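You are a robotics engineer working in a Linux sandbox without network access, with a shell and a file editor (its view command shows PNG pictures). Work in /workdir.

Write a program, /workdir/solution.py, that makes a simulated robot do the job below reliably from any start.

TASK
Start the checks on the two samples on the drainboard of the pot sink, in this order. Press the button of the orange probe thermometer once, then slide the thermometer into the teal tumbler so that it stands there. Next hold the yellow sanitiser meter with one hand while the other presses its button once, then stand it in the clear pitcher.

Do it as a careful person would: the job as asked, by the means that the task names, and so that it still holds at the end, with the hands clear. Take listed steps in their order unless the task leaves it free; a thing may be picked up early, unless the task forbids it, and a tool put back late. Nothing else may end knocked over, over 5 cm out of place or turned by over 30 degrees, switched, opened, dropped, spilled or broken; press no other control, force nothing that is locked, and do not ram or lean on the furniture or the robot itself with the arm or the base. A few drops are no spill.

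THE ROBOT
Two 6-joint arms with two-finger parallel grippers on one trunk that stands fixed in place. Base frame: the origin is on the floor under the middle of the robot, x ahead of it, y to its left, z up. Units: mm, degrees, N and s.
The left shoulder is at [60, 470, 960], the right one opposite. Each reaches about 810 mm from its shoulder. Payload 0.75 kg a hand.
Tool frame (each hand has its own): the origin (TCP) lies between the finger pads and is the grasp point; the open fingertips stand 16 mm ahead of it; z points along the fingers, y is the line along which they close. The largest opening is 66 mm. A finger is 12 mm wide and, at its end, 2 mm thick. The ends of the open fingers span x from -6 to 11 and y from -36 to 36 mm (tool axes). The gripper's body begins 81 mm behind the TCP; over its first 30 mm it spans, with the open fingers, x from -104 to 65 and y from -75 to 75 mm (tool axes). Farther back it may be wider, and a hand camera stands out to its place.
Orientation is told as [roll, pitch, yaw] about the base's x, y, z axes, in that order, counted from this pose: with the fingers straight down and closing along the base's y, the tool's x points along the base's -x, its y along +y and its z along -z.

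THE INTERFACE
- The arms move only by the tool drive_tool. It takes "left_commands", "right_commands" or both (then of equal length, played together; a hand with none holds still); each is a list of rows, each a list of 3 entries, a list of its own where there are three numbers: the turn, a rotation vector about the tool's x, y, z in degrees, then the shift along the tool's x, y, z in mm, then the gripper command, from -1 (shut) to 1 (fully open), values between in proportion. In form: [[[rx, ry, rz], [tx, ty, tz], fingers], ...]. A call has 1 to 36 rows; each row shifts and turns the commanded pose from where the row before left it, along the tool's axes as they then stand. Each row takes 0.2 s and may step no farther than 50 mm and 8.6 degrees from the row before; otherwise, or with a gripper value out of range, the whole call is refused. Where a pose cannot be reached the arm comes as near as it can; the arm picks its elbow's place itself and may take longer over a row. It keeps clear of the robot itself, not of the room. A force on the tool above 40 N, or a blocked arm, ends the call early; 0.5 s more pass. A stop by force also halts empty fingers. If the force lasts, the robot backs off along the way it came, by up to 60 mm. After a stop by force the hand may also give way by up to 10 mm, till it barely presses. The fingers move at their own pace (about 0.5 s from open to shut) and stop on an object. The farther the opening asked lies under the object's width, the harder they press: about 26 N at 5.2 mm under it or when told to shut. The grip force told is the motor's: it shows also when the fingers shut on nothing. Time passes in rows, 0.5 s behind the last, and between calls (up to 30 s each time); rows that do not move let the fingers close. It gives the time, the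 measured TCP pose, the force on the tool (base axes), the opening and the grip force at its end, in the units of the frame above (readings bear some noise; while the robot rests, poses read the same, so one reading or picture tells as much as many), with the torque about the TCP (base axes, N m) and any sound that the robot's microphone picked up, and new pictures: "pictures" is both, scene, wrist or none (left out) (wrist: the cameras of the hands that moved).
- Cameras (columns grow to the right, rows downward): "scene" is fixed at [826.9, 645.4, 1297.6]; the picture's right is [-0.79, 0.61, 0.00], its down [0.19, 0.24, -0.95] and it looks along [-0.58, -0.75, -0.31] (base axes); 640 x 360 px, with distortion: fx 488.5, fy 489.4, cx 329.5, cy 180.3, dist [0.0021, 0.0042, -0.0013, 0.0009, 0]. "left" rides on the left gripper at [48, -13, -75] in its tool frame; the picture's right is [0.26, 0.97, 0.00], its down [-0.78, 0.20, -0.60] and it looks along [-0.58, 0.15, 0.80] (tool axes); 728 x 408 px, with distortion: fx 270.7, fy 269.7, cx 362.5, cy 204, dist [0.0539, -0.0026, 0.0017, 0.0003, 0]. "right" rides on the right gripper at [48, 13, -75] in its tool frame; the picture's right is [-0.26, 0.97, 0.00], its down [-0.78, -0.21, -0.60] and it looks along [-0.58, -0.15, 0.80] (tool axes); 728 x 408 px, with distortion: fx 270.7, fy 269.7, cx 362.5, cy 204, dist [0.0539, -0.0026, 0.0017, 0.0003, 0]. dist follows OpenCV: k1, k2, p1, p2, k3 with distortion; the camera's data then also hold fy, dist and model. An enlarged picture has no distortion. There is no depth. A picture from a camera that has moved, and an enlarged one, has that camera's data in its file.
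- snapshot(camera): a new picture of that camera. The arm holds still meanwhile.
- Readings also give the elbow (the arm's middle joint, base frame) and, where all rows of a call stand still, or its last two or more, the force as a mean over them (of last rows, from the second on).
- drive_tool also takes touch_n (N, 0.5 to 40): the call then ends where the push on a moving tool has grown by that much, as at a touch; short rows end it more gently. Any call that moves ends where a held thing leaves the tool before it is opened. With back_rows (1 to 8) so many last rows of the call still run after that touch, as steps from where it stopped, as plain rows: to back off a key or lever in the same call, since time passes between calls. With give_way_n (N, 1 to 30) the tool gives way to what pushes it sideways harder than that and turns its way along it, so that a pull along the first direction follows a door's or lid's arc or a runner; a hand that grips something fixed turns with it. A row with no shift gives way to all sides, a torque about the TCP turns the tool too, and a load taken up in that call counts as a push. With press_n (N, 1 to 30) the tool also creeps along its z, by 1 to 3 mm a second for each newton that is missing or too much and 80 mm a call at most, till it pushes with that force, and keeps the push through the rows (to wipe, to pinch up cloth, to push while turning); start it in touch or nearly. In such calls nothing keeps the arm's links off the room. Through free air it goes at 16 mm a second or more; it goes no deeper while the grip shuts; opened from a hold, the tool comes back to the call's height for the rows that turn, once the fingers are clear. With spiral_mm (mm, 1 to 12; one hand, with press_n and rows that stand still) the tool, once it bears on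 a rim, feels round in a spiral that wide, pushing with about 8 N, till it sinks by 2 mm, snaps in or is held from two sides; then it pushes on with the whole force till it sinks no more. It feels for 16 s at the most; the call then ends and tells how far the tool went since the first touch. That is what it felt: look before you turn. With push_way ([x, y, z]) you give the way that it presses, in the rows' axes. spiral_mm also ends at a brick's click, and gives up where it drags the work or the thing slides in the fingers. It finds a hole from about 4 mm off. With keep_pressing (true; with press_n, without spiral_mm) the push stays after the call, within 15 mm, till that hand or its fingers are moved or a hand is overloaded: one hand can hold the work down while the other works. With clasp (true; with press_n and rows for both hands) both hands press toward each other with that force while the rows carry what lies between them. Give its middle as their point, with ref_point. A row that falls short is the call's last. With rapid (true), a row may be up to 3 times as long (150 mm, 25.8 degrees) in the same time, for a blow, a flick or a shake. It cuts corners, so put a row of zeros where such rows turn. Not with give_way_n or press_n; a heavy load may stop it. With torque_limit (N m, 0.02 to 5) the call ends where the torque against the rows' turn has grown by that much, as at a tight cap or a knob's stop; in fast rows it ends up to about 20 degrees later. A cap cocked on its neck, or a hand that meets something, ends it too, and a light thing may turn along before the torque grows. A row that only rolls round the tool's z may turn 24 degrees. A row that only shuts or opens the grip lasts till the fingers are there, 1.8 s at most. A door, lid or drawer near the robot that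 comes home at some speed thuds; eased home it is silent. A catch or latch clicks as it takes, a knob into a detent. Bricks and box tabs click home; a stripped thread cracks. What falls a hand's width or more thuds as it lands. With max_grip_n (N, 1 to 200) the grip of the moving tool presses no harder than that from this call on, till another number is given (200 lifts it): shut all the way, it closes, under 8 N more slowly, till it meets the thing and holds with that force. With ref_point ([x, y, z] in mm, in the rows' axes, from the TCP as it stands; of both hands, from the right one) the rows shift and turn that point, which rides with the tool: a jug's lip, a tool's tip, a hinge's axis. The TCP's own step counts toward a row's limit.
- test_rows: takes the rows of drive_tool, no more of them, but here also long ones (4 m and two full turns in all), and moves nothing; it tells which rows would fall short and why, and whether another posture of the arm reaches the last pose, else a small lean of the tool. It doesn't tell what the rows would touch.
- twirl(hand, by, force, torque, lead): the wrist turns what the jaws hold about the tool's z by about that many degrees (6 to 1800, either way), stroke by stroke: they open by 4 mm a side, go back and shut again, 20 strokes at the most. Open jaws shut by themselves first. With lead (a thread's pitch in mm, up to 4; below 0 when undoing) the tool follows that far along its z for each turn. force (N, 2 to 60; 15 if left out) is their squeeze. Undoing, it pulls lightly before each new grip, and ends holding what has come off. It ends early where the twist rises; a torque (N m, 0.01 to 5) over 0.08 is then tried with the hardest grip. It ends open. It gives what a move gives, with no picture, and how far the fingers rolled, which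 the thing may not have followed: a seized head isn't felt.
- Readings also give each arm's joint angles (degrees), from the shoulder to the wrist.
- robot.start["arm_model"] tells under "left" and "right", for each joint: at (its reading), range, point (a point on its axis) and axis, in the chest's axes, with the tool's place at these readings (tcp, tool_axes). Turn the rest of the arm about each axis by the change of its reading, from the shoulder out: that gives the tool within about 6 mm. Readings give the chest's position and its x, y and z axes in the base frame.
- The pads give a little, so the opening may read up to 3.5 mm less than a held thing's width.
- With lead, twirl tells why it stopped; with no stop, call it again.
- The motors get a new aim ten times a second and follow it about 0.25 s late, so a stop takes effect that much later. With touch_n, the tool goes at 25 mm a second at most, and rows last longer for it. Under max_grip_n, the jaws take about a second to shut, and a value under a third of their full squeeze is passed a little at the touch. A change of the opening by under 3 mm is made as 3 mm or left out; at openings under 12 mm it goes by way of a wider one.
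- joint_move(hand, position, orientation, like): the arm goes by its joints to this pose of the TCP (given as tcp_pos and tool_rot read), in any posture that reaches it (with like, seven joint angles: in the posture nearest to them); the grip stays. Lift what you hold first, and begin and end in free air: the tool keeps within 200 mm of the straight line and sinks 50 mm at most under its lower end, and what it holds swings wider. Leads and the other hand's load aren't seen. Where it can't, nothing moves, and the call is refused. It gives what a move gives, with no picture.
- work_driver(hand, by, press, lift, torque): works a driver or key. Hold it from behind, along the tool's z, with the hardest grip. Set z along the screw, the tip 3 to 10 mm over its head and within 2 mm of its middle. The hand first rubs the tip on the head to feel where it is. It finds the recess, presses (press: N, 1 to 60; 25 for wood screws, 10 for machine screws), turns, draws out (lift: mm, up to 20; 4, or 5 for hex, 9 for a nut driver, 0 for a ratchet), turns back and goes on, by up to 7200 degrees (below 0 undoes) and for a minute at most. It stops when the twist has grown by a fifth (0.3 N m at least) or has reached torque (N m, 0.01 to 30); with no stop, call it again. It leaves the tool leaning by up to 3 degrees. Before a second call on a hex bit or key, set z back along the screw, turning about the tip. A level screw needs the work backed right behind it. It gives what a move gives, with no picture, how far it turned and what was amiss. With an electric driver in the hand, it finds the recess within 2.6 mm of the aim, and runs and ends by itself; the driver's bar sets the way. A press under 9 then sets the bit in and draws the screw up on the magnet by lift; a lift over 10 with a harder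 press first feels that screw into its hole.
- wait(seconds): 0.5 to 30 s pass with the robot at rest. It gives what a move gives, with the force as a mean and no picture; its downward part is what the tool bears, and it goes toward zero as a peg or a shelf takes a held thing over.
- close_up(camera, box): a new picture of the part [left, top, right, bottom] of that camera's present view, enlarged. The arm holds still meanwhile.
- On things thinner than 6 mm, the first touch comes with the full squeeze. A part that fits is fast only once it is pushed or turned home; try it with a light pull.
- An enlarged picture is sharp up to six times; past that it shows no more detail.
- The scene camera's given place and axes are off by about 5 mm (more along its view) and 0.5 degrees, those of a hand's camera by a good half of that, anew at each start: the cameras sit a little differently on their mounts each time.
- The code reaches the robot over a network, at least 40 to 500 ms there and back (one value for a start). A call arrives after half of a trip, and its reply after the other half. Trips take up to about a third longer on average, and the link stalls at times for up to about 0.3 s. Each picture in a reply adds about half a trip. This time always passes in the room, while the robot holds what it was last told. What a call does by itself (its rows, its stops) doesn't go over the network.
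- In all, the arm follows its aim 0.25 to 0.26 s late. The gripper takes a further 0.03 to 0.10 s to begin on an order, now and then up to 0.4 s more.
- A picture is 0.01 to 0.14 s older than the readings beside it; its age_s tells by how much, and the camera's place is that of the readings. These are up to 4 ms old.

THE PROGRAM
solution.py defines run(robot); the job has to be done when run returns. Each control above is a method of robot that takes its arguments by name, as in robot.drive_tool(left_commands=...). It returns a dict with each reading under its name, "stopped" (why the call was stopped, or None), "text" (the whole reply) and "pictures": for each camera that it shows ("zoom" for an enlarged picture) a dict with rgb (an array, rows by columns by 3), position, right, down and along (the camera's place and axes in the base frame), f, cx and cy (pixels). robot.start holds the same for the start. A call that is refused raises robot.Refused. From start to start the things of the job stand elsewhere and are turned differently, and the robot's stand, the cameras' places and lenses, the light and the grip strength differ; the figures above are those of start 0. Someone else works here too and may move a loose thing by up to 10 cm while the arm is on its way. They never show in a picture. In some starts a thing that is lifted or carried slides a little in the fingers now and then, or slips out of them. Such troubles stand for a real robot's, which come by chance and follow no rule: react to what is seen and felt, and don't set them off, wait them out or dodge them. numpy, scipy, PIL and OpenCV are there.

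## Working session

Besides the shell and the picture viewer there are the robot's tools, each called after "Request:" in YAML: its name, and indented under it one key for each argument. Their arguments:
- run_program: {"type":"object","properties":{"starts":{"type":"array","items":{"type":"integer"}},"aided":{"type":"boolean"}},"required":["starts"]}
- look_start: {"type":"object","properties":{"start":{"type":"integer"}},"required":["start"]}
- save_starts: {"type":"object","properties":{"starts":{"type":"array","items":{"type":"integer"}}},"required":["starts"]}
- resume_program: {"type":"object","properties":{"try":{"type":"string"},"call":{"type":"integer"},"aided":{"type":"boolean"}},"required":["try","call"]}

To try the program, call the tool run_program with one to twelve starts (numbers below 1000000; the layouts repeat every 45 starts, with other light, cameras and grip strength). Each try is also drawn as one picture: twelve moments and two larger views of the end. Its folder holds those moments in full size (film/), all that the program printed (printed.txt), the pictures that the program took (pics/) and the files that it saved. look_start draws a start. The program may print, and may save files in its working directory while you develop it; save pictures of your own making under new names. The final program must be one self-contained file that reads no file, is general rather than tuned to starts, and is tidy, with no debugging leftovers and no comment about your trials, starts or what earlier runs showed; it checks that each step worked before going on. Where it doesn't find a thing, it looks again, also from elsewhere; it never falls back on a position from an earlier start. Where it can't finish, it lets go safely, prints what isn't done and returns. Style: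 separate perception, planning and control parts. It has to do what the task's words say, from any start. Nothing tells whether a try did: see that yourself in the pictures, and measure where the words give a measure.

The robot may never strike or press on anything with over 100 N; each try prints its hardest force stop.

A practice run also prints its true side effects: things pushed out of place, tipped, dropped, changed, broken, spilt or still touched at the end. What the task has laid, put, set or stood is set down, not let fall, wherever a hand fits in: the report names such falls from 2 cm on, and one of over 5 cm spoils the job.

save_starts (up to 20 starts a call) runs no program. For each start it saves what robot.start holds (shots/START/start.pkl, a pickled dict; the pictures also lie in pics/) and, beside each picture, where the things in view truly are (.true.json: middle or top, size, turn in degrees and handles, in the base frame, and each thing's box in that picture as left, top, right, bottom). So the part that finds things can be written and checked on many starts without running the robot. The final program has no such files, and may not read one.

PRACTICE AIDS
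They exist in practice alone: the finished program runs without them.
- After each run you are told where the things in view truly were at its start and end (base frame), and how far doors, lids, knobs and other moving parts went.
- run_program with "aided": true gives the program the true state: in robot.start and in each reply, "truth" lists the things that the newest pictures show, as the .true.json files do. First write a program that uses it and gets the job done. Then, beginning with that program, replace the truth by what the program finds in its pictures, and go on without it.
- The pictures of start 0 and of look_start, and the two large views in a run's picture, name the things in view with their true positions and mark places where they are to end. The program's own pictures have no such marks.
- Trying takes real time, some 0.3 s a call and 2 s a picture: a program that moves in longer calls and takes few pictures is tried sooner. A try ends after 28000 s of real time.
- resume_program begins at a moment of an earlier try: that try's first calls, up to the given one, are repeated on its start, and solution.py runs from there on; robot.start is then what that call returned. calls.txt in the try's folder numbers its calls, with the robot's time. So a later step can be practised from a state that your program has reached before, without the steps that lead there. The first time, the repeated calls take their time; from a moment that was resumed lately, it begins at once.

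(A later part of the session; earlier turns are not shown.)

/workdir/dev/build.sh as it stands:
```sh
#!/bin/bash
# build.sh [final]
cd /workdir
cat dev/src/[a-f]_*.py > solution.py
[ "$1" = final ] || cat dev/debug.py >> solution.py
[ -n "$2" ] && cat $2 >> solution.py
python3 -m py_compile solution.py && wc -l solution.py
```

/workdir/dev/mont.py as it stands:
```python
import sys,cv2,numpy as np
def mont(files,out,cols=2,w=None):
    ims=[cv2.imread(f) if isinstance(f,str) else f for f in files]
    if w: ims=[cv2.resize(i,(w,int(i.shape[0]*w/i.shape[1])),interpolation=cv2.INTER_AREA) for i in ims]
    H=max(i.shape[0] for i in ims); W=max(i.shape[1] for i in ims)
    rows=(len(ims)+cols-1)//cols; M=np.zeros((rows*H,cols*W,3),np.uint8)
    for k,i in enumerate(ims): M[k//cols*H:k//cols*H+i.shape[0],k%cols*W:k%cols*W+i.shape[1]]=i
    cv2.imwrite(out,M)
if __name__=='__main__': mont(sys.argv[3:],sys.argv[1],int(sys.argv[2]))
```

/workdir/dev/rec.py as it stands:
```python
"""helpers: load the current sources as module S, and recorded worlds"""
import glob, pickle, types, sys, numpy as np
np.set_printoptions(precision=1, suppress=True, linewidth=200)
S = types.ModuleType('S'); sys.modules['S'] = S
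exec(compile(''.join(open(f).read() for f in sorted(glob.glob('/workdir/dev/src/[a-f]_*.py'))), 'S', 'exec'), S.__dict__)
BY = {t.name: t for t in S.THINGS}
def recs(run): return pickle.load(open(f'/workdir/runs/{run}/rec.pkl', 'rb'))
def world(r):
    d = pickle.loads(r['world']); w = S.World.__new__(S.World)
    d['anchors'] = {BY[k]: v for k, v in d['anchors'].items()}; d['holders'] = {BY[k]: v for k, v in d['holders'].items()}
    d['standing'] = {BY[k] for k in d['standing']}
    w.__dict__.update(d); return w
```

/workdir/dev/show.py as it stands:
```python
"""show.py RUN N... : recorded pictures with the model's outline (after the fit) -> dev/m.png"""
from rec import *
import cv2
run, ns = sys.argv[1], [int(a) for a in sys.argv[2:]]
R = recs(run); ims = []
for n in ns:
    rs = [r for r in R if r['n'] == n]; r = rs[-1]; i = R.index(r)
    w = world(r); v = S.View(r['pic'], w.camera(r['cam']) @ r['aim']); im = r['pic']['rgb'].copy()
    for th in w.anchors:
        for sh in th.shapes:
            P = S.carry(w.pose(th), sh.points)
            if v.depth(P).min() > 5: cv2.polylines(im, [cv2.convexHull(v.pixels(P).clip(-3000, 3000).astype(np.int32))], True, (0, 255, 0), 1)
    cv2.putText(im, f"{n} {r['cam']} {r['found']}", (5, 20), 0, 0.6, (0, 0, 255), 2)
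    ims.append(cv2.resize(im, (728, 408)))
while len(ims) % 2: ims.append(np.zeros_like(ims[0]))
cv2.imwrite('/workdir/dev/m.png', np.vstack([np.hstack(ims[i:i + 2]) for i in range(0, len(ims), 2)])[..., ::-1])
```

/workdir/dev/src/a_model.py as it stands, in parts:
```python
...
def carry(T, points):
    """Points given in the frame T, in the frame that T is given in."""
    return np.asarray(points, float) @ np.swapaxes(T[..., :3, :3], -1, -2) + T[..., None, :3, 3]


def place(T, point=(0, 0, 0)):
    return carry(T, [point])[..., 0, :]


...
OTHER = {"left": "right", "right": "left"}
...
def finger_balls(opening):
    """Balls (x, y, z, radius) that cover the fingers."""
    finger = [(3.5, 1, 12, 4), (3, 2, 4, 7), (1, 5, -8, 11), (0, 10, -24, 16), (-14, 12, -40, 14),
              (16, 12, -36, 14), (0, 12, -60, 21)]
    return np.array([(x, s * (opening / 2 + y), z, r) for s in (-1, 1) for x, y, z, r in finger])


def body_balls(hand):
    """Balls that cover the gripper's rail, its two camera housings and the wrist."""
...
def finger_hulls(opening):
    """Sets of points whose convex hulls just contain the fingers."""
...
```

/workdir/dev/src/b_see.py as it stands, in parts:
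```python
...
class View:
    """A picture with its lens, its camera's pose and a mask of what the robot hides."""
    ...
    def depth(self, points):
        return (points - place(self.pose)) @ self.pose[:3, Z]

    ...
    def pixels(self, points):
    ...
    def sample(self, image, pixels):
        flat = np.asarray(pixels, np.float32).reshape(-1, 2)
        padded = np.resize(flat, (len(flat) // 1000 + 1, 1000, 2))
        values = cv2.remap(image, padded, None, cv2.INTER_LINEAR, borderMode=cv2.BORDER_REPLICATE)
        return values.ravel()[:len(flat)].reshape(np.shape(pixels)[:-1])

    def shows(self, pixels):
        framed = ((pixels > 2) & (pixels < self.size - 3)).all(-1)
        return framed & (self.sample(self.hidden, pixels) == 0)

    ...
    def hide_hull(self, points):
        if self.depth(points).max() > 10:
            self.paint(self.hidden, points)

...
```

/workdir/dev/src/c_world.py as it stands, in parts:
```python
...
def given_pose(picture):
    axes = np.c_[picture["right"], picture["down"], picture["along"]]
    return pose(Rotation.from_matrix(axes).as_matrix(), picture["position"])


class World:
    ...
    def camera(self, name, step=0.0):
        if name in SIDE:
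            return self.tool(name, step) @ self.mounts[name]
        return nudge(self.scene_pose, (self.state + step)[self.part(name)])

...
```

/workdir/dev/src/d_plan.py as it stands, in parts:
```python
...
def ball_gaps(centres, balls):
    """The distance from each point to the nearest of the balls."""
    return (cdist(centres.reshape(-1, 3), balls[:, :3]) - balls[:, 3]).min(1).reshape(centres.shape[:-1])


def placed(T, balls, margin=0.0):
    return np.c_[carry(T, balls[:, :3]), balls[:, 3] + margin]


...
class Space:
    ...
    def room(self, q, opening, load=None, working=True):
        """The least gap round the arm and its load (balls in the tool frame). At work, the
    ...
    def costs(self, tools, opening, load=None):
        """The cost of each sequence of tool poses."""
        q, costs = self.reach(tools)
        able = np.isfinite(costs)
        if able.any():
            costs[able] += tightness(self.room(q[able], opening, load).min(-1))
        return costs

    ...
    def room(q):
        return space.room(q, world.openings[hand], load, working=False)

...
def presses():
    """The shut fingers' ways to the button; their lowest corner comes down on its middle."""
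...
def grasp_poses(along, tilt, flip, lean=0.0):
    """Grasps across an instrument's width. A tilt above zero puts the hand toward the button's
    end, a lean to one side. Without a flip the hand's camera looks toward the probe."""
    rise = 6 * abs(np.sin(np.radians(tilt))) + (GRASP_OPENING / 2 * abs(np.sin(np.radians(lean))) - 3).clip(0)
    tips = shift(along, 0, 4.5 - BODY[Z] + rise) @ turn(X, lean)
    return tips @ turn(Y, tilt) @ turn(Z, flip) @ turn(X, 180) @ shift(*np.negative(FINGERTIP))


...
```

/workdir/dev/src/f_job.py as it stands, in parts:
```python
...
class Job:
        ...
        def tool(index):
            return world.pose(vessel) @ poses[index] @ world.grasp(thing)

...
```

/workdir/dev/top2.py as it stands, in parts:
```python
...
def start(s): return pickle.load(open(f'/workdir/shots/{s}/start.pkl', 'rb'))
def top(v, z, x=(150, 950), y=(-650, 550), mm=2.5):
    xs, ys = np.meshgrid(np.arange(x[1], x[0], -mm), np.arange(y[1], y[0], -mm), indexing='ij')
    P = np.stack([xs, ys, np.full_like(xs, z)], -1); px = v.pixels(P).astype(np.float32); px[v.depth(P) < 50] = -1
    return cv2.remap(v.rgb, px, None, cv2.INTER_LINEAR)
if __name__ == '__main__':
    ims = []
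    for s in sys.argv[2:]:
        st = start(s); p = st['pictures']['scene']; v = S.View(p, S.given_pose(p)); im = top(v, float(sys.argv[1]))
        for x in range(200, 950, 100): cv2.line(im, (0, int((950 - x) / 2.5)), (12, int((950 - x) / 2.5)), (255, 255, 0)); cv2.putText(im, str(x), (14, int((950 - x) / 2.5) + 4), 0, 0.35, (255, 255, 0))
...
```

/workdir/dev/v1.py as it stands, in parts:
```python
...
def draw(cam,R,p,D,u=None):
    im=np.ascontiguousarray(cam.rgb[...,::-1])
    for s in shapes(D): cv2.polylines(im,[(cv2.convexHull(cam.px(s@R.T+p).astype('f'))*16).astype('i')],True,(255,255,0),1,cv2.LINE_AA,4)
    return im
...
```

```bash
cd /workdir && cat > dev/x2.py <<'EOF'

def run(robot):
    o = robot.snapshot(camera='left')
    o = robot.close_up(camera='left', box=[250, 60, 480, 220])
    o = robot.close_up(camera='scene', box=[150, 180, 400, 330])
EOF
dev/build.sh final dev/x2.py; cd dev; python3 show.py 010_start4 19 43; cp m.png m0.png
```

```text
1596 solution.py
```

Request:
resume_program:
  try: "010_start4"
  call: 28
  aided: true

```text
start 4: the program ran to its end; ended at 35 s after 3 calls; force stops 0; side effects: none; picture: runs/013_start4/film.png
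truly, at the start (base frame, mm): probe thermometer on key middle [548.0, 145.0, 922.0], slid to -0.0 (shut 0.0, open 4.0); probe thermometer middle [557.0, 53.0, 904.0], turned 5.0 degrees; teal cup top [471.0, 249.0, 897.0], turned -35.0 degrees; sanitiser meter middle [361.0, 42.0, 904.0], turned 143.0 degrees; sanitiser meter on key middle [303.0, -35.0, 922.0], slid to -0.0 (shut 0.0, open 4.0); pitcher middle [412.0, -143.0, 977.0], turned 0.0 degrees; tumbler middle [471.0, 249.0, 956.0], turned -35.0 degrees
truly, at the end (base frame, mm): probe thermometer on key middle [493.0, 73.0, 922.0], slid to -0.0 (shut 0.0, open 4.0); probe thermometer middle [484.0, -19.0, 904.0], turned -6.0 degrees; teal cup top [471.0, 249.0, 897.0], turned -35.0 degrees; sanitiser meter middle [361.0, 42.0, 904.0], turned 143.0 degrees; sanitiser meter on key middle [303.0, -35.0, 922.0], slid to -0.0 (shut 0.0, open 4.0); tumbler middle [471.0, 249.0, 956.0], turned -35.0 degrees; round tub middle [800.0, 167.0, 947.0], turned -90.0 degrees; pitcher middle [412.0, -143.0, 977.0], turned 0.0 degrees
truly, parts that move: probe thermometer on key slides from 0 (shut) to 4 (open) mm: -0 at the start, -0 to -0 on the way, -0 at the end; sanitiser meter on key slides from 0 (shut) to 4 (open) mm: -0 at the start, -0 to -0 on the way, -0 at the end
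```

```bash
cd /workdir/dev && cat > t23.py <<'EOF'
from rec import *
C = S.presses(); tilt = np.sqrt(C.costs['left']) * 40
for holder in ('right',):
    hand = S.OTHER[holder]; gr = np.r_[S.finger_balls(0), S.body_balls(hand)]; hold = np.r_[S.finger_balls(37), S.body_balls(holder)]
    P = S.carry(C.ways, gr[:, :3])
    for flip in (0, 180):
        for along in (10, 28, 44):
            for t in (-50, -40, -30, 20, 30, 40, 50):
                G = S.grasp_poses(np.array(along), np.array(t), np.array(flip)); H = S.placed(G, hold)
                low = (H[14:, 2] - H[14:, 3]).min() + 11
                g = S.ball_gaps(P, H) - gr[:, 3]; room = g.min((1, 2)); body = (S.ball_gaps(P[..., 14:, :], H[14:]) - gr[14:, 3]).min((1, 2))
                if low > 0: print('A' if flip == 0 else 'B', along, t, f'low {low:.0f}', *[f"| t{k}: {room[abs(tilt - k) < 1].max():4.0f} body {body[abs(tilt - k) < 1][room[abs(tilt - k) < 1].argmax()]:3.0f}" for k in (15, 30, 43, 55)])
EOF
python3 t23.py
```

```text
A 10 -40 low 14 | t15:   28 body  30 | t30:   33 body  40 | t43:   35 body  50 | t55:   35 body  56
A 10 -30 low 40 | t15:   12 body  16 | t30:   27 body  28 | t43:   33 body  38 | t55:   34 body  46
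A 10 20 low 71 | t15:  -30 body -29 | t30:  -24 body -24 | t43:  -20 body -18 | t55:  -10 body  -9
A 10 30 low 56 | t15:  -27 body -27 | t30:  -19 body -18 | t43:  -16 body -15 | t55:  -15 body  -7
A 10 40 low 40 | t15:  -27 body -27 | t30:  -17 body -17 | t43:   -6 body  -2 | t55:    3 body  11
A 10 50 low 21 | t15:  -18 body -18 | t30:   -5 body  -5 | t43:    6 body  11 | t55:    7 body  16
A 28 -40 low 14 | t15:   14 body  17 | t30:   20 body  20 | t43:   22 body  30 | t55:   23 body  41
A 28 -30 low 40 | t15:    1 body   4 | t30:   13 body  15 | t43:   19 body  22 | t55:   20 body  30
A 28 20 low 71 | t15:  -29 body -29 | t30:  -20 body -19 | t43:  -15 body -11 | t55:  -13 body  -6
A 28 30 low 56 | t15:  -28 body -28 | t30:  -16 body -16 | t43:  -12 body   2 | t55:   -1 body   5
A 28 40 low 40 | t15:  -24 body -24 | t30:   -9 body  -9 | t43:    6 body   6 | t55:   11 body  16
A 28 50 low 21 | t15:   -9 body  -9 | t30:   11 body  11 | t43:   13 body  13 | t55:   14 body  20
A 44 -40 low 14 | t15:    3 body   3 | t30:   11 body  11 | t43:   13 body  25 | t55:   14 body  51
A 44 -30 low 40 | t15:   -8 body  -4 | t30:    3 body   3 | t43:   10 body  11 | t55:   11 body  24
A 44 20 low 71 | t15:  -29 body -29 | t30:  -19 body -18 | t43:   -9 body  -7 | t55:   -2 body   4
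A 44 30 low 56 | t15:  -28 body -26 | t30:  -15 body -11 | t43:   -2 body   2 | t55:   13 body  16
A 44 40 low 40 | t15:  -13 body -13 | t30:    3 body   3 | t43:   18 body  20 | t55:   20 body  20
A 44 50 low 21 | t15:    2 body   2 | t30:   20 body  22 | t43:   22 body  23 | t55:   23 body  36
B 10 -50 low 21 | t15:   14 body  14 | t30:   33 body  37 | t43:   34 body  39 | t55:   36 body  39
B 10 -40 low 40 | t15:   -4 body  -4 | t30:   14 body  14 | t43:   31 body  36 | t55:   33 body  34
B 10 -30 low 56 | t15:  -20 body -20 | t30:   -7 body  -7 | t43:    9 body   9 | t55:   26 body  29
B 10 20 low 63 | t15:  -20 body -18 | t30:  -15 body -14 | t43:   -9 body   1 | t55:   -4 body  -4
B 10 30 low 40 | t15:  -14 body  -9 | t30:   -5 body  -1 | t43:    1 body   1 | t55:    3 body  10
B 10 40 low 14 | t15:   -5 body  -1 | t30:    2 body   6 | t43:    6 body  10 | t55:    8 body  24
B 28 -50 low 21 | t15:    0 body   0 | t30:   19 body  21 | t43:   20 body  21 | t55:   22 body  34
B 28 -40 low 40 | t15:  -15 body -15 | t30:    2 body   2 | t43:   17 body  19 | t55:   18 body  30
B 28 -30 low 56 | t15:  -27 body -27 | t30:  -17 body -13 | t43:   -3 body  -3 | t55:   12 body  15
B 28 20 low 63 | t15:  -13 body -12 | t30:   -5 body  -1 | t43:    2 body   2 | t55:    7 body  12
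B 28 30 low 40 | t15:   -6 body  -3 | t30:    4 body   4 | t43:   11 body  12 | t55:   12 body  26
B 28 40 low 14 | t15:    3 body   6 | t30:   12 body  21 | t43:   14 body  19 | t55:   14 body  36
B 44 -50 low 21 | t15:  -11 body -11 | t30:    9 body   9 | t43:   12 body  17 | t55:   13 body  19
B 44 -40 low 40 | t15:  -26 body -26 | t30:   -9 body  -9 | t43:    5 body   5 | t55:   11 body  14
B 44 -30 low 56 | t15:  -27 body -27 | t30:  -16 body -16 | t43:  -14 body   1 | t55:   -2 body  -2
B 44 20 low 63 | t15:   -7 body  -7 | t30:    4 body   4 | t43:   13 body  17 | t55:   18 body  25
B 44 30 low 40 | t15:    2 body   4 | t30:   14 body  17 | t43:   20 body  24 | t55:   21 body  32
B 44 40 low 14 | t15:   16 body  18 | t30:   22 body  22 | t43:   23 body  31 | t55:   24 body  43
```

```bash
cd /workdir/dev && cat > t24.py <<'EOF'
from top2 import *
ims = []
for z in (893, 932):
  for s, (tx, ty) in {4: (800, 167), 6: (759, 230), 12: (753, 130)}.items():
    p = start(s)['pictures']['scene']; v = S.View(p, S.given_pose(p)); mm = 1.6
    x = (tx - 620, tx + 200); y = (ty - 560, ty + 300); im = top(v, z, x, y, mm)
    for d in range(-600, 201, 50): r = int((x[1] - tx - d) / mm); cv2.line(im, (0, r), (10, r), (255, 255, 0)); cv2.putText(im, str(d), (12, r + 4), 0, 0.35, (255, 255, 0))
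    for d in range(-550, 300, 50): c = int((y[1] - ty - d) / mm); cv2.line(im, (c, 250), (c, 262), (255, 0, 0)); cv2.putText(im, str(d), (c - 14, 246), 0, 0.3, (255, 0, 0))
    ims.append(im[:510, :535])
cv2.imwrite('m.png', np.vstack([np.hstack(ims[:3]), np.hstack(ims[3:])])[..., ::-1])
EOF
python3 t24.py
```

```text
(no output)
```

View /workdir/dev/m.png

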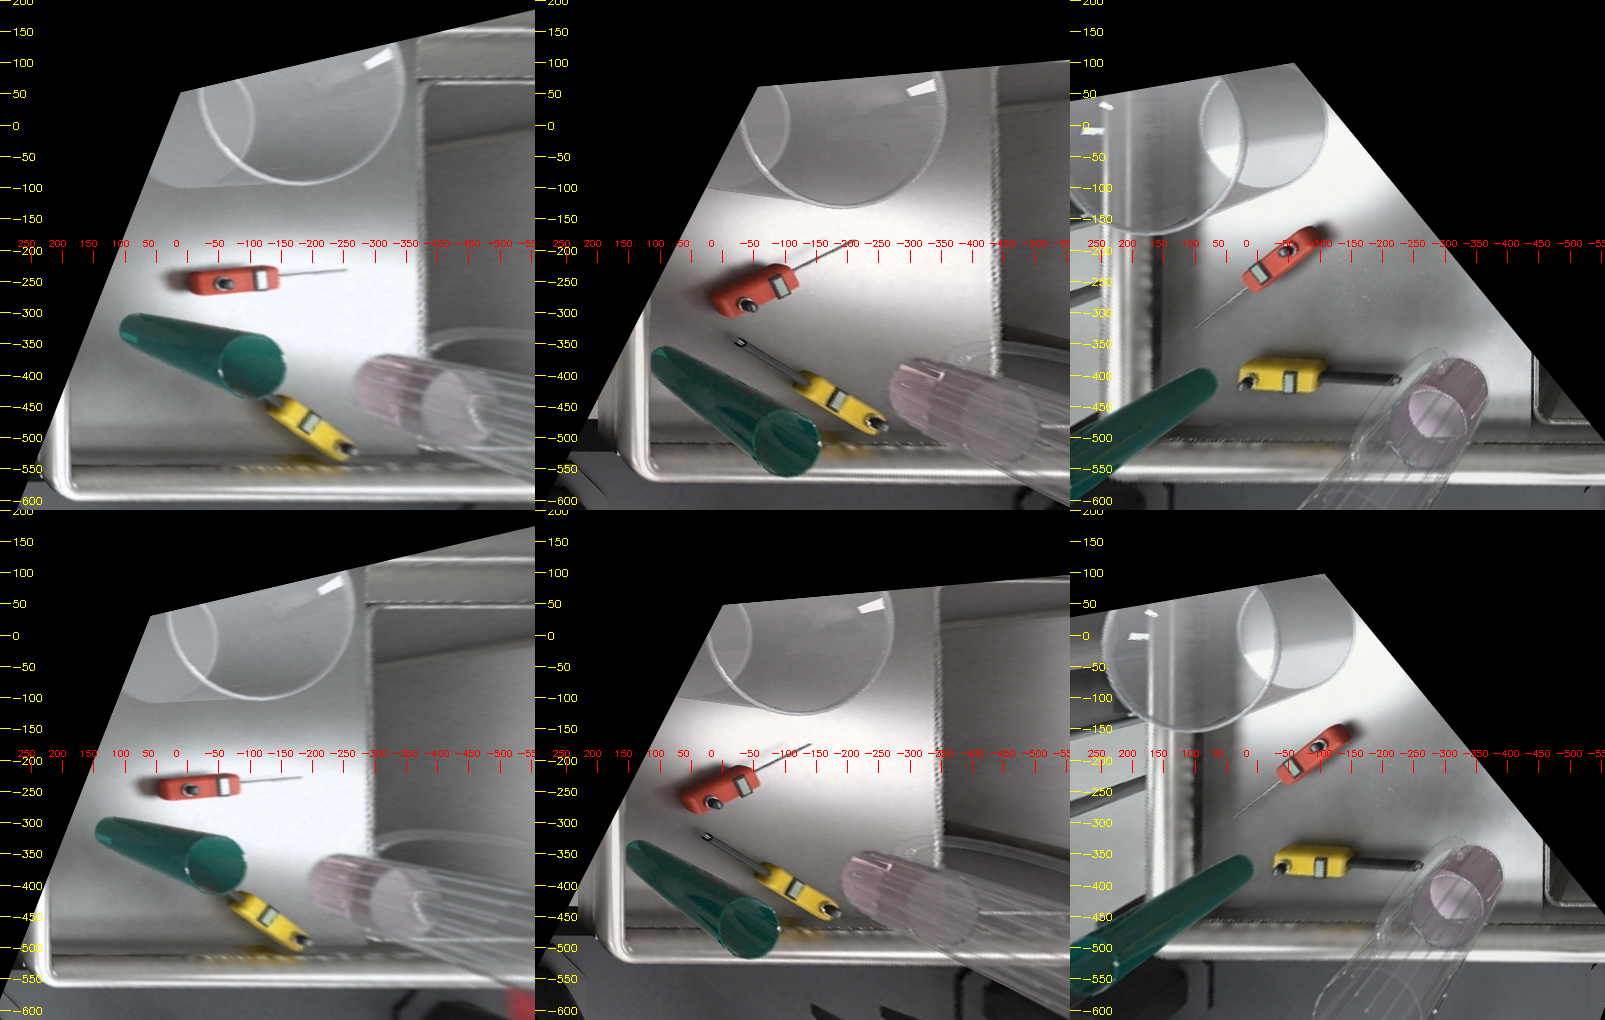

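```bash
cd /workdir/dev && cat > t25.py <<'EOF'
"""t25.py RUN axis(0: lines along x) lo hi along0 along1: back-project averaged edge profiles into the cross-section"""
from rec import *
import cv2
def section(run, ax, lo, hi, a0, a1, zlo=860, zhi=980, mm=0.25):
    R = recs(run); seen = {}; 
    for r in R: seen[r['n']] = r
    acc = np.zeros((int((zhi - zlo) / mm), int((hi - lo) / mm))); cnt = acc.copy()
    B, Zs = np.meshgrid(lo + mm * np.arange(acc.shape[1]), zhi - mm * np.arange(acc.shape[0]))
    scene = 0
    for n, r in seen.items():
        if n < 13 or not np.allclose(r['aim'], np.eye(4)): continue
        if r['cam'] == 'scene':
            scene += 1
            if scene > 1: continue
        w = world(r); v = S.View(r['pic'], w.camera(r['cam'])); c = S.place(v.pose)
        th = np.arctan2(Zs - c[2], B - c[1 - ax]); th = np.unwrap(th.ravel()).reshape(th.shape); T = np.linspace(th.min(), th.max(), 1200)
        rng = np.hypot((lo + hi) / 2 - c[1 - ax], 920 - c[2]); A = np.linspace(a0, a1, 60)
        P = np.zeros((len(T), len(A), 3)); P[..., ax] = A; P[..., 1 - ax] = (c[1 - ax] + rng * np.cos(T))[:, None]; P[..., 2] = (c[2] + rng * np.sin(T))[:, None]
        if r['cam'] != 'scene':
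            for h in S.finger_hulls(w.openings[r['cam']]): v.hide_hull(S.carry(w.tool(r['cam']), h))
        px = v.pixels(P); ok = v.shows(px) & (v.depth(P) > 20); L = v.sample(v.lightness, px)
        k = max(1, int(1.0 / v.focal[0] / (T[1] - T[0])))
        g = np.zeros_like(L); g[k:-k] = L[2 * k:] - L[:-2 * k]; g[~ok] = np.nan
        good = ok.sum(1) > 15
        if good.sum() < 300: continue
        prof = np.zeros(len(T)); prof[good] = np.abs(np.nanmedian(g[good], 1))
        acc += np.interp(th, T, np.minimum(prof / 0.15, 1)); cnt += np.interp(th, T, good)
    im = cv2.cvtColor((255 * np.clip(acc / np.maximum(cnt, 3) * 1.6, 0, 1)).astype(np.uint8), cv2.COLOR_GRAY2BGR)
    for b in range(int(lo), int(hi), 10): c = int((b - lo) / mm); cv2.line(im, (c, 0), (c, 8), (0, 255, 255)); (b % 20 == 0) and cv2.putText(im, str(b), (c - 12, 20), 0, 0.4, (0, 255, 255))
    for z in range(zlo, zhi, 10): c = int((zhi - z) / mm); cv2.line(im, (0, c), (8, c), (0, 255, 255)); cv2.putText(im, str(z), (10, c + 4), 0, 0.4, (0, 255, 255))
    cv2.putText(im, run, (100, 40), 0, 0.6, (0, 0, 255)); return im
import warnings; warnings.simplefilter('ignore')
ims = [section('012_start12', 1, 190, 320, -100, 150), section('012_start16', 1, 230, 360, -50, 200), section('012_start14', 1, 200, 330, -150, 100),
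       section('012_start17', 0, 290, 420, 420, 560), section('012_start12', 0, 220, 350, 380, 600), section('012_start12', 0, -370, -240, 420, 700)]
cv2.imwrite('m.png', np.vstack([np.hstack(ims[:3]), np.hstack(ims[3:])]))
EOF
python3 t25.py
```

```text
(no output)
```

View /workdir/dev/m.png

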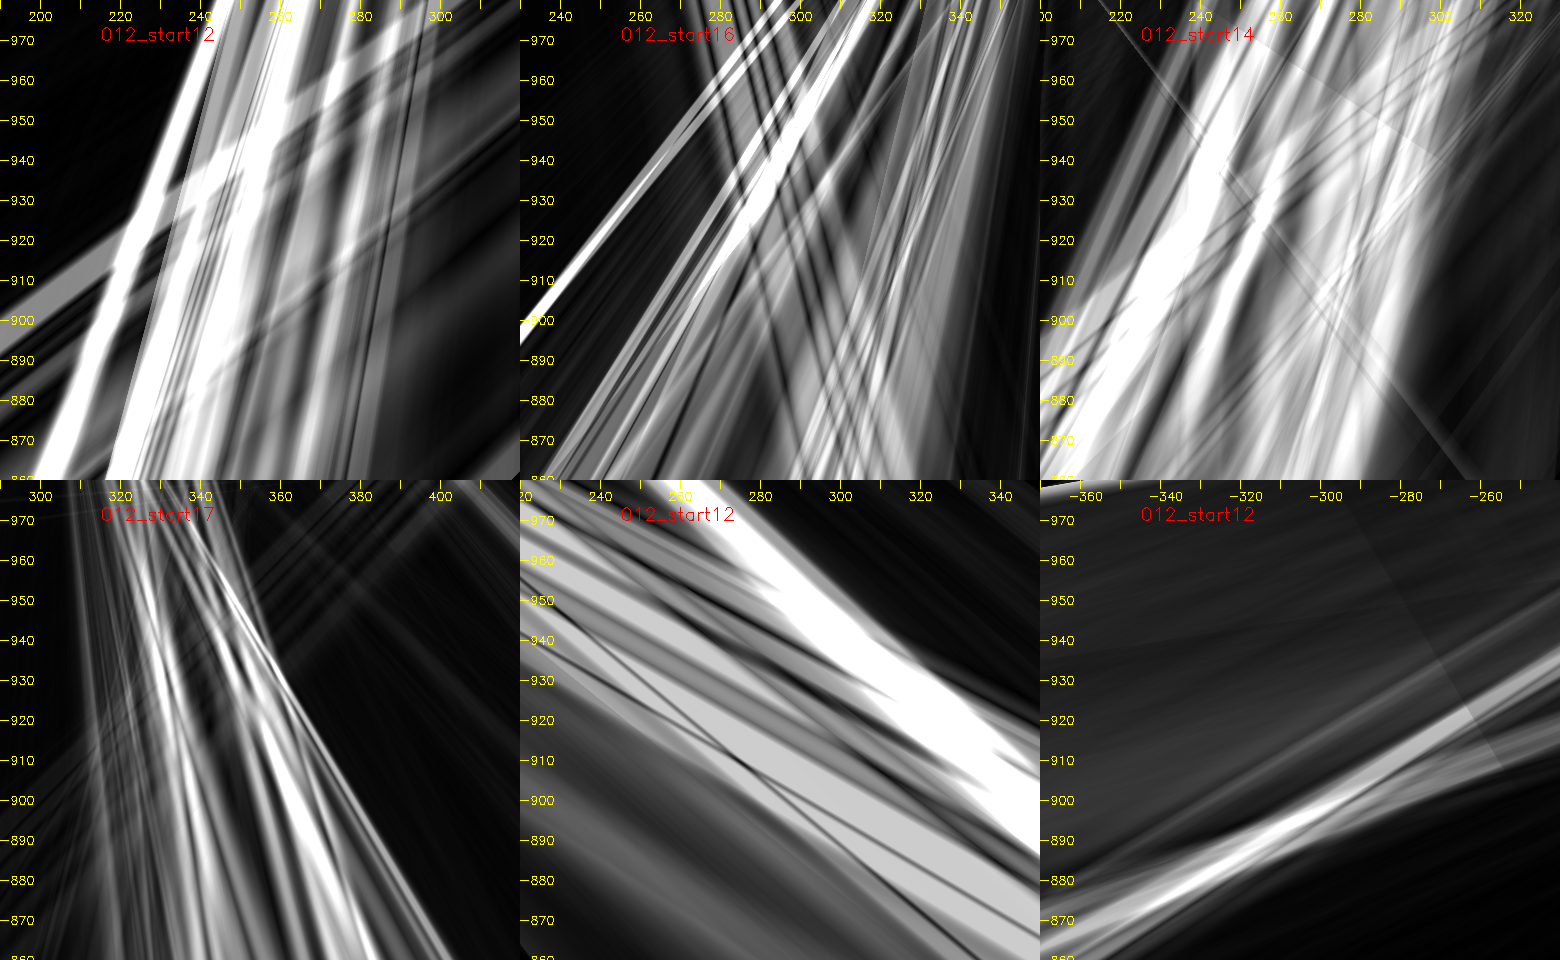

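```bash
cd /workdir/dev && cat > t26.py <<'EOF'
from top2 import *
from t13 import true_world
X, Y, Z, length, turn, shift, carry, place, grid = S.X, S.Y, S.Z, S.length, S.turn, S.shift, S.carry, S.place, S.grid
def top_all(ss, z=922, draw=None):
    ims = []
    for s in ss:
        p = start(s)['pictures']['scene']; v = S.View(p, S.given_pose(p)); mm = 4.2; im = top(v, z, (120, 950), (-650, 600), mm)
        if draw: draw(s, im, lambda P: np.c_[(600 - P[:, 1]) / mm, (950 - P[:, 0]) / mm].astype(np.int32))
        cv2.putText(im, f"{s}", (5, 14), 0, 0.5, (255, 255, 0)); ims.append(im)
    while len(ims) % 6: ims.append(0 * im)
    cv2.imwrite('/workdir/dev/m.png', np.vstack([np.hstack(ims[i:i + 6]) for i in range(0, len(ims), 6)])[..., ::-1])
if __name__ == '__main__': top_all(range(35))
EOF
head -30 t13.py; python3 t26.py
```

```text
import sys; sys.path.insert(0,'dev')
from t11 import *
exec(open('dev/src/c_world.py').read()+open('dev/src/d_plan.py').read())
def true_world(s):
    d=pickle.load(open(f'shots/{s}/start.pkl','rb')); TR=start_truth(s); w=World(d)
    if PITCHER not in TR: TR[PITCHER]=shift(380,-130,BOARD_Z)
    for th in THINGS: w.put_on_board(th,TR[th])
    w.handle_scores=-100.*(abs((HANDLE_YAWS-heading(TR[PITCHER])+180)%360-180)>7)
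    for h in SIDE: w.readings[h]=joint_angles(h,home(h))
    w.mark_board(); return w
def desc(c,h,way):
    if h is None: return 'NONE'
    G=way[2]; bk=from_behind(G); G=turn(X,180*bk)@G; z=G[:3,2]; tip=place(G,FINGERTIP)
    return f"{h[0]}{c:.1f} g{tip[0]:.0f} b{np.degrees(np.arctan2(-z[0],-z[2])):.0f} s{np.degrees(np.arcsin(G[2,1])):.0f}{'A' if G[0,0]>0 else 'B'}{'k' if bk else ''}"
def grab(w,th,h,way):
    T=w.pose(th); w.readings[h]=w.solve(h,T@way[2]); w.openings[h]=38; w.put(th,T,w.HELD_SPREAD,h); o=OTHER[h]; w.readings[o]=joint_angles(o,home(o)); w.openings[o]=66
def meet(w,P,th,C):
    h=w.holders[th]; T=P.meeting(th,C); w.readings[h]=w.solve(h,T@w.grasp(th)); return P.choose(th,C)
if __name__=='__main__':
  for s in map(int,sys.argv[1:]):
    w=true_world(s); P=Planner(w); t0=time.time(); c,h,way=P.choose(THERMOMETER,presses()); out=f"{s}: press "+(f"{h[0]}{c:.1f} t{np.degrees(np.arccos(-way[2][2,2])):.0f}" if h else 'NONE')
    for th,v in ((THERMOMETER,TUMBLER),(METER,PITCHER)):
      try:
        V=P.prospects(th,v); r=P.choose(th,P.picks(P.passed_on(V) if th is METER else V)); out+=' | '+desc(*r)
        if r[1] is None: raise Trouble('')
        grab(w,th,*r[1:])
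        if th is METER:
            r=meet(w,P,th,P.takes(th,V)); out+=' > '+desc(*r); grab(w,th,*r[1:]); r=meet(w,P,th,presses()); out+=f' P{r[0]:.1f}'
        for k in range(3):
            h=w.holders[th]; c=P.insertion(th,v,h,w.grasp(th))[0]Traceback (most recent call last):
  File "/workdir/dev/t26.py", line 2, in <module>
    from t13 import true_world
  File "/workdir/dev/t13.py", line 2, in <module>
    from t11 import *
  File "/workdir/dev/t11.py", line 2, in <module>
    exec(open('dev/src/a_model.py').read()+open('dev/src/b_see.py').read())
         ~~~~^^^^^^^^^^^^^^^^^^^^^^
FileNotFoundError: [Errno 2] No such file or directory: 'dev/src/a_model.py'
```

View /workdir/dev/m.png

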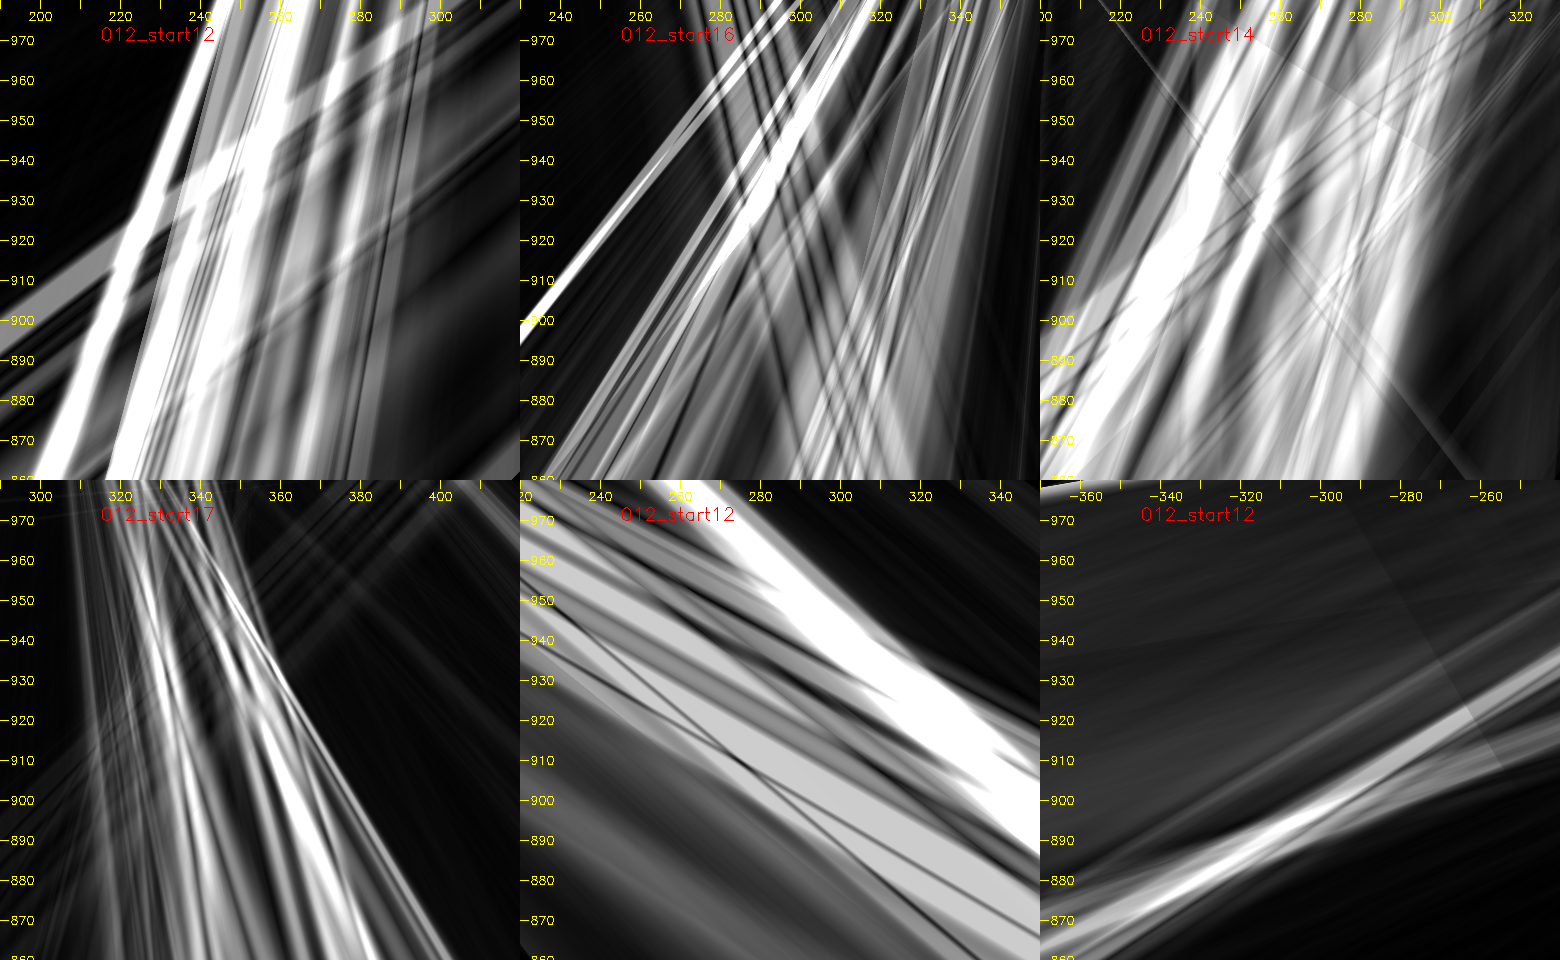

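```bash
cd /workdir/dev && grep -n -A16 "def start_truth" t11.py; sed -i '/from t13 import true_world/d' t26.py && python3 t26.py && echo ok
```

```text
14:def start_truth(s): return truth_poses(sum((json.load(open(f'shots/{s}/pics/000_{c}.true.json'))['things'] for c in ('scene','left','right')),[]))
15-if __name__=='__main__':
16-  for s in range(35):
17-    d=pickle.load(open(f'shots/{s}/start.pkl','rb')); TR=start_truth(s); c=d['pictures']['scene']; v=View(c,given(c)); t0=time.time()
18-    for h in SIDE:
19-        C,r=arm_balls(h,np.delete(d[h+'_joint angles'],2),66); v.hide_balls(C,r+4)
20-    print(s,end=' ')
21-    for th in (TUMBLER,PITCHER,THERMOMETER,METER):
22-        g=find_on_board(v,th)
23-        if g and th is TUMBLER: v.hide_hull(carry(g.pose,th.shapes[0].points))
24-        if not g: print(f'| {th.name[:4]} NONE',end=' '); continue
25-        e=(place(g.pose)-place(TR[th])) if th in TR else np.zeros(3)
26-        print(f'| {th.name[:4]} {g.quality:.2f}',*e.round().astype(int),f'y{offset(TR[th],g.pose)[5]:.0f}' if isinstance(th,Instrument) else '',end=' ')
27-    print(round(time.time()-t0,1),[(round(fit_camera_shift(View(d['pictures'][h],camera_mount(h)),h)[1],1)).item() for h in SIDE])
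ok
```

View /workdir/dev/m.png

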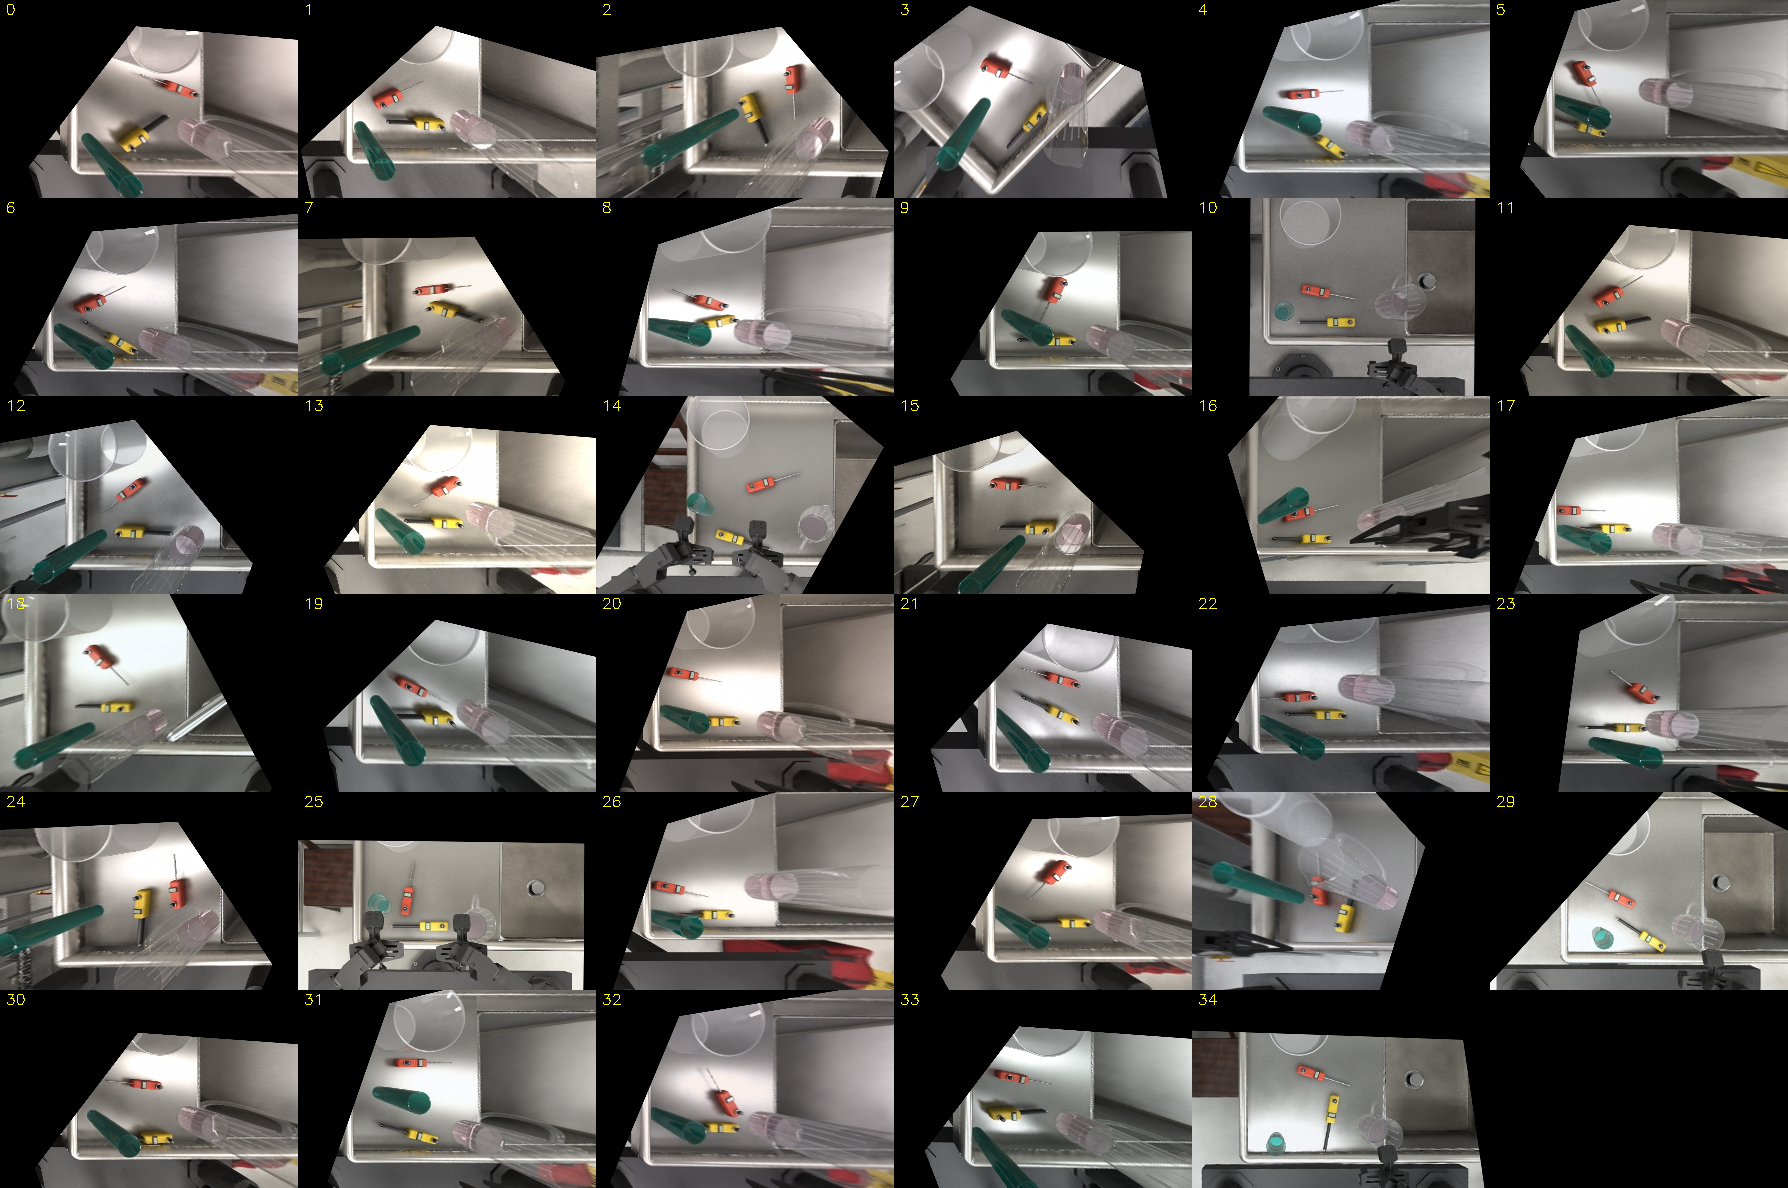

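```bash
cd /workdir/dev && sed -n 3,13p t11.py
```

```text
from mont import mont
np.set_printoptions(precision=1,suppress=True,linewidth=200)
def given(c): return pose(Rotation.from_matrix(np.c_[c['right'],c['down'],c['along']]).as_matrix(),c['position'])
def truth_poses(ts):
    T={t['name']:t for t in ts}; o={}
    for th,n,k in ((THERMOMETER,'probe thermometer',57.5),(METER,'sanitiser meter',61.5)):
        if n in T and n+' on key' in T:
            d=np.subtract(T[n+' on key']['centre'],T[n]['centre']); o[th]=shift(*T[n]['centre'])@turn(Z,np.degrees(np.arctan2(d[1],d[0])))@shift(k)
    if 'tumbler' in T: o[TUMBLER]=shift(*T['tumbler']['centre'][:2],BOARD_Z)
    if 'pitcher' in T: o[PITCHER]=shift(*T['pitcher']['centre'][:2],BOARD_Z)@turn(Z,T['pitcher']['yaw'])@shift(-32)
    return o
```

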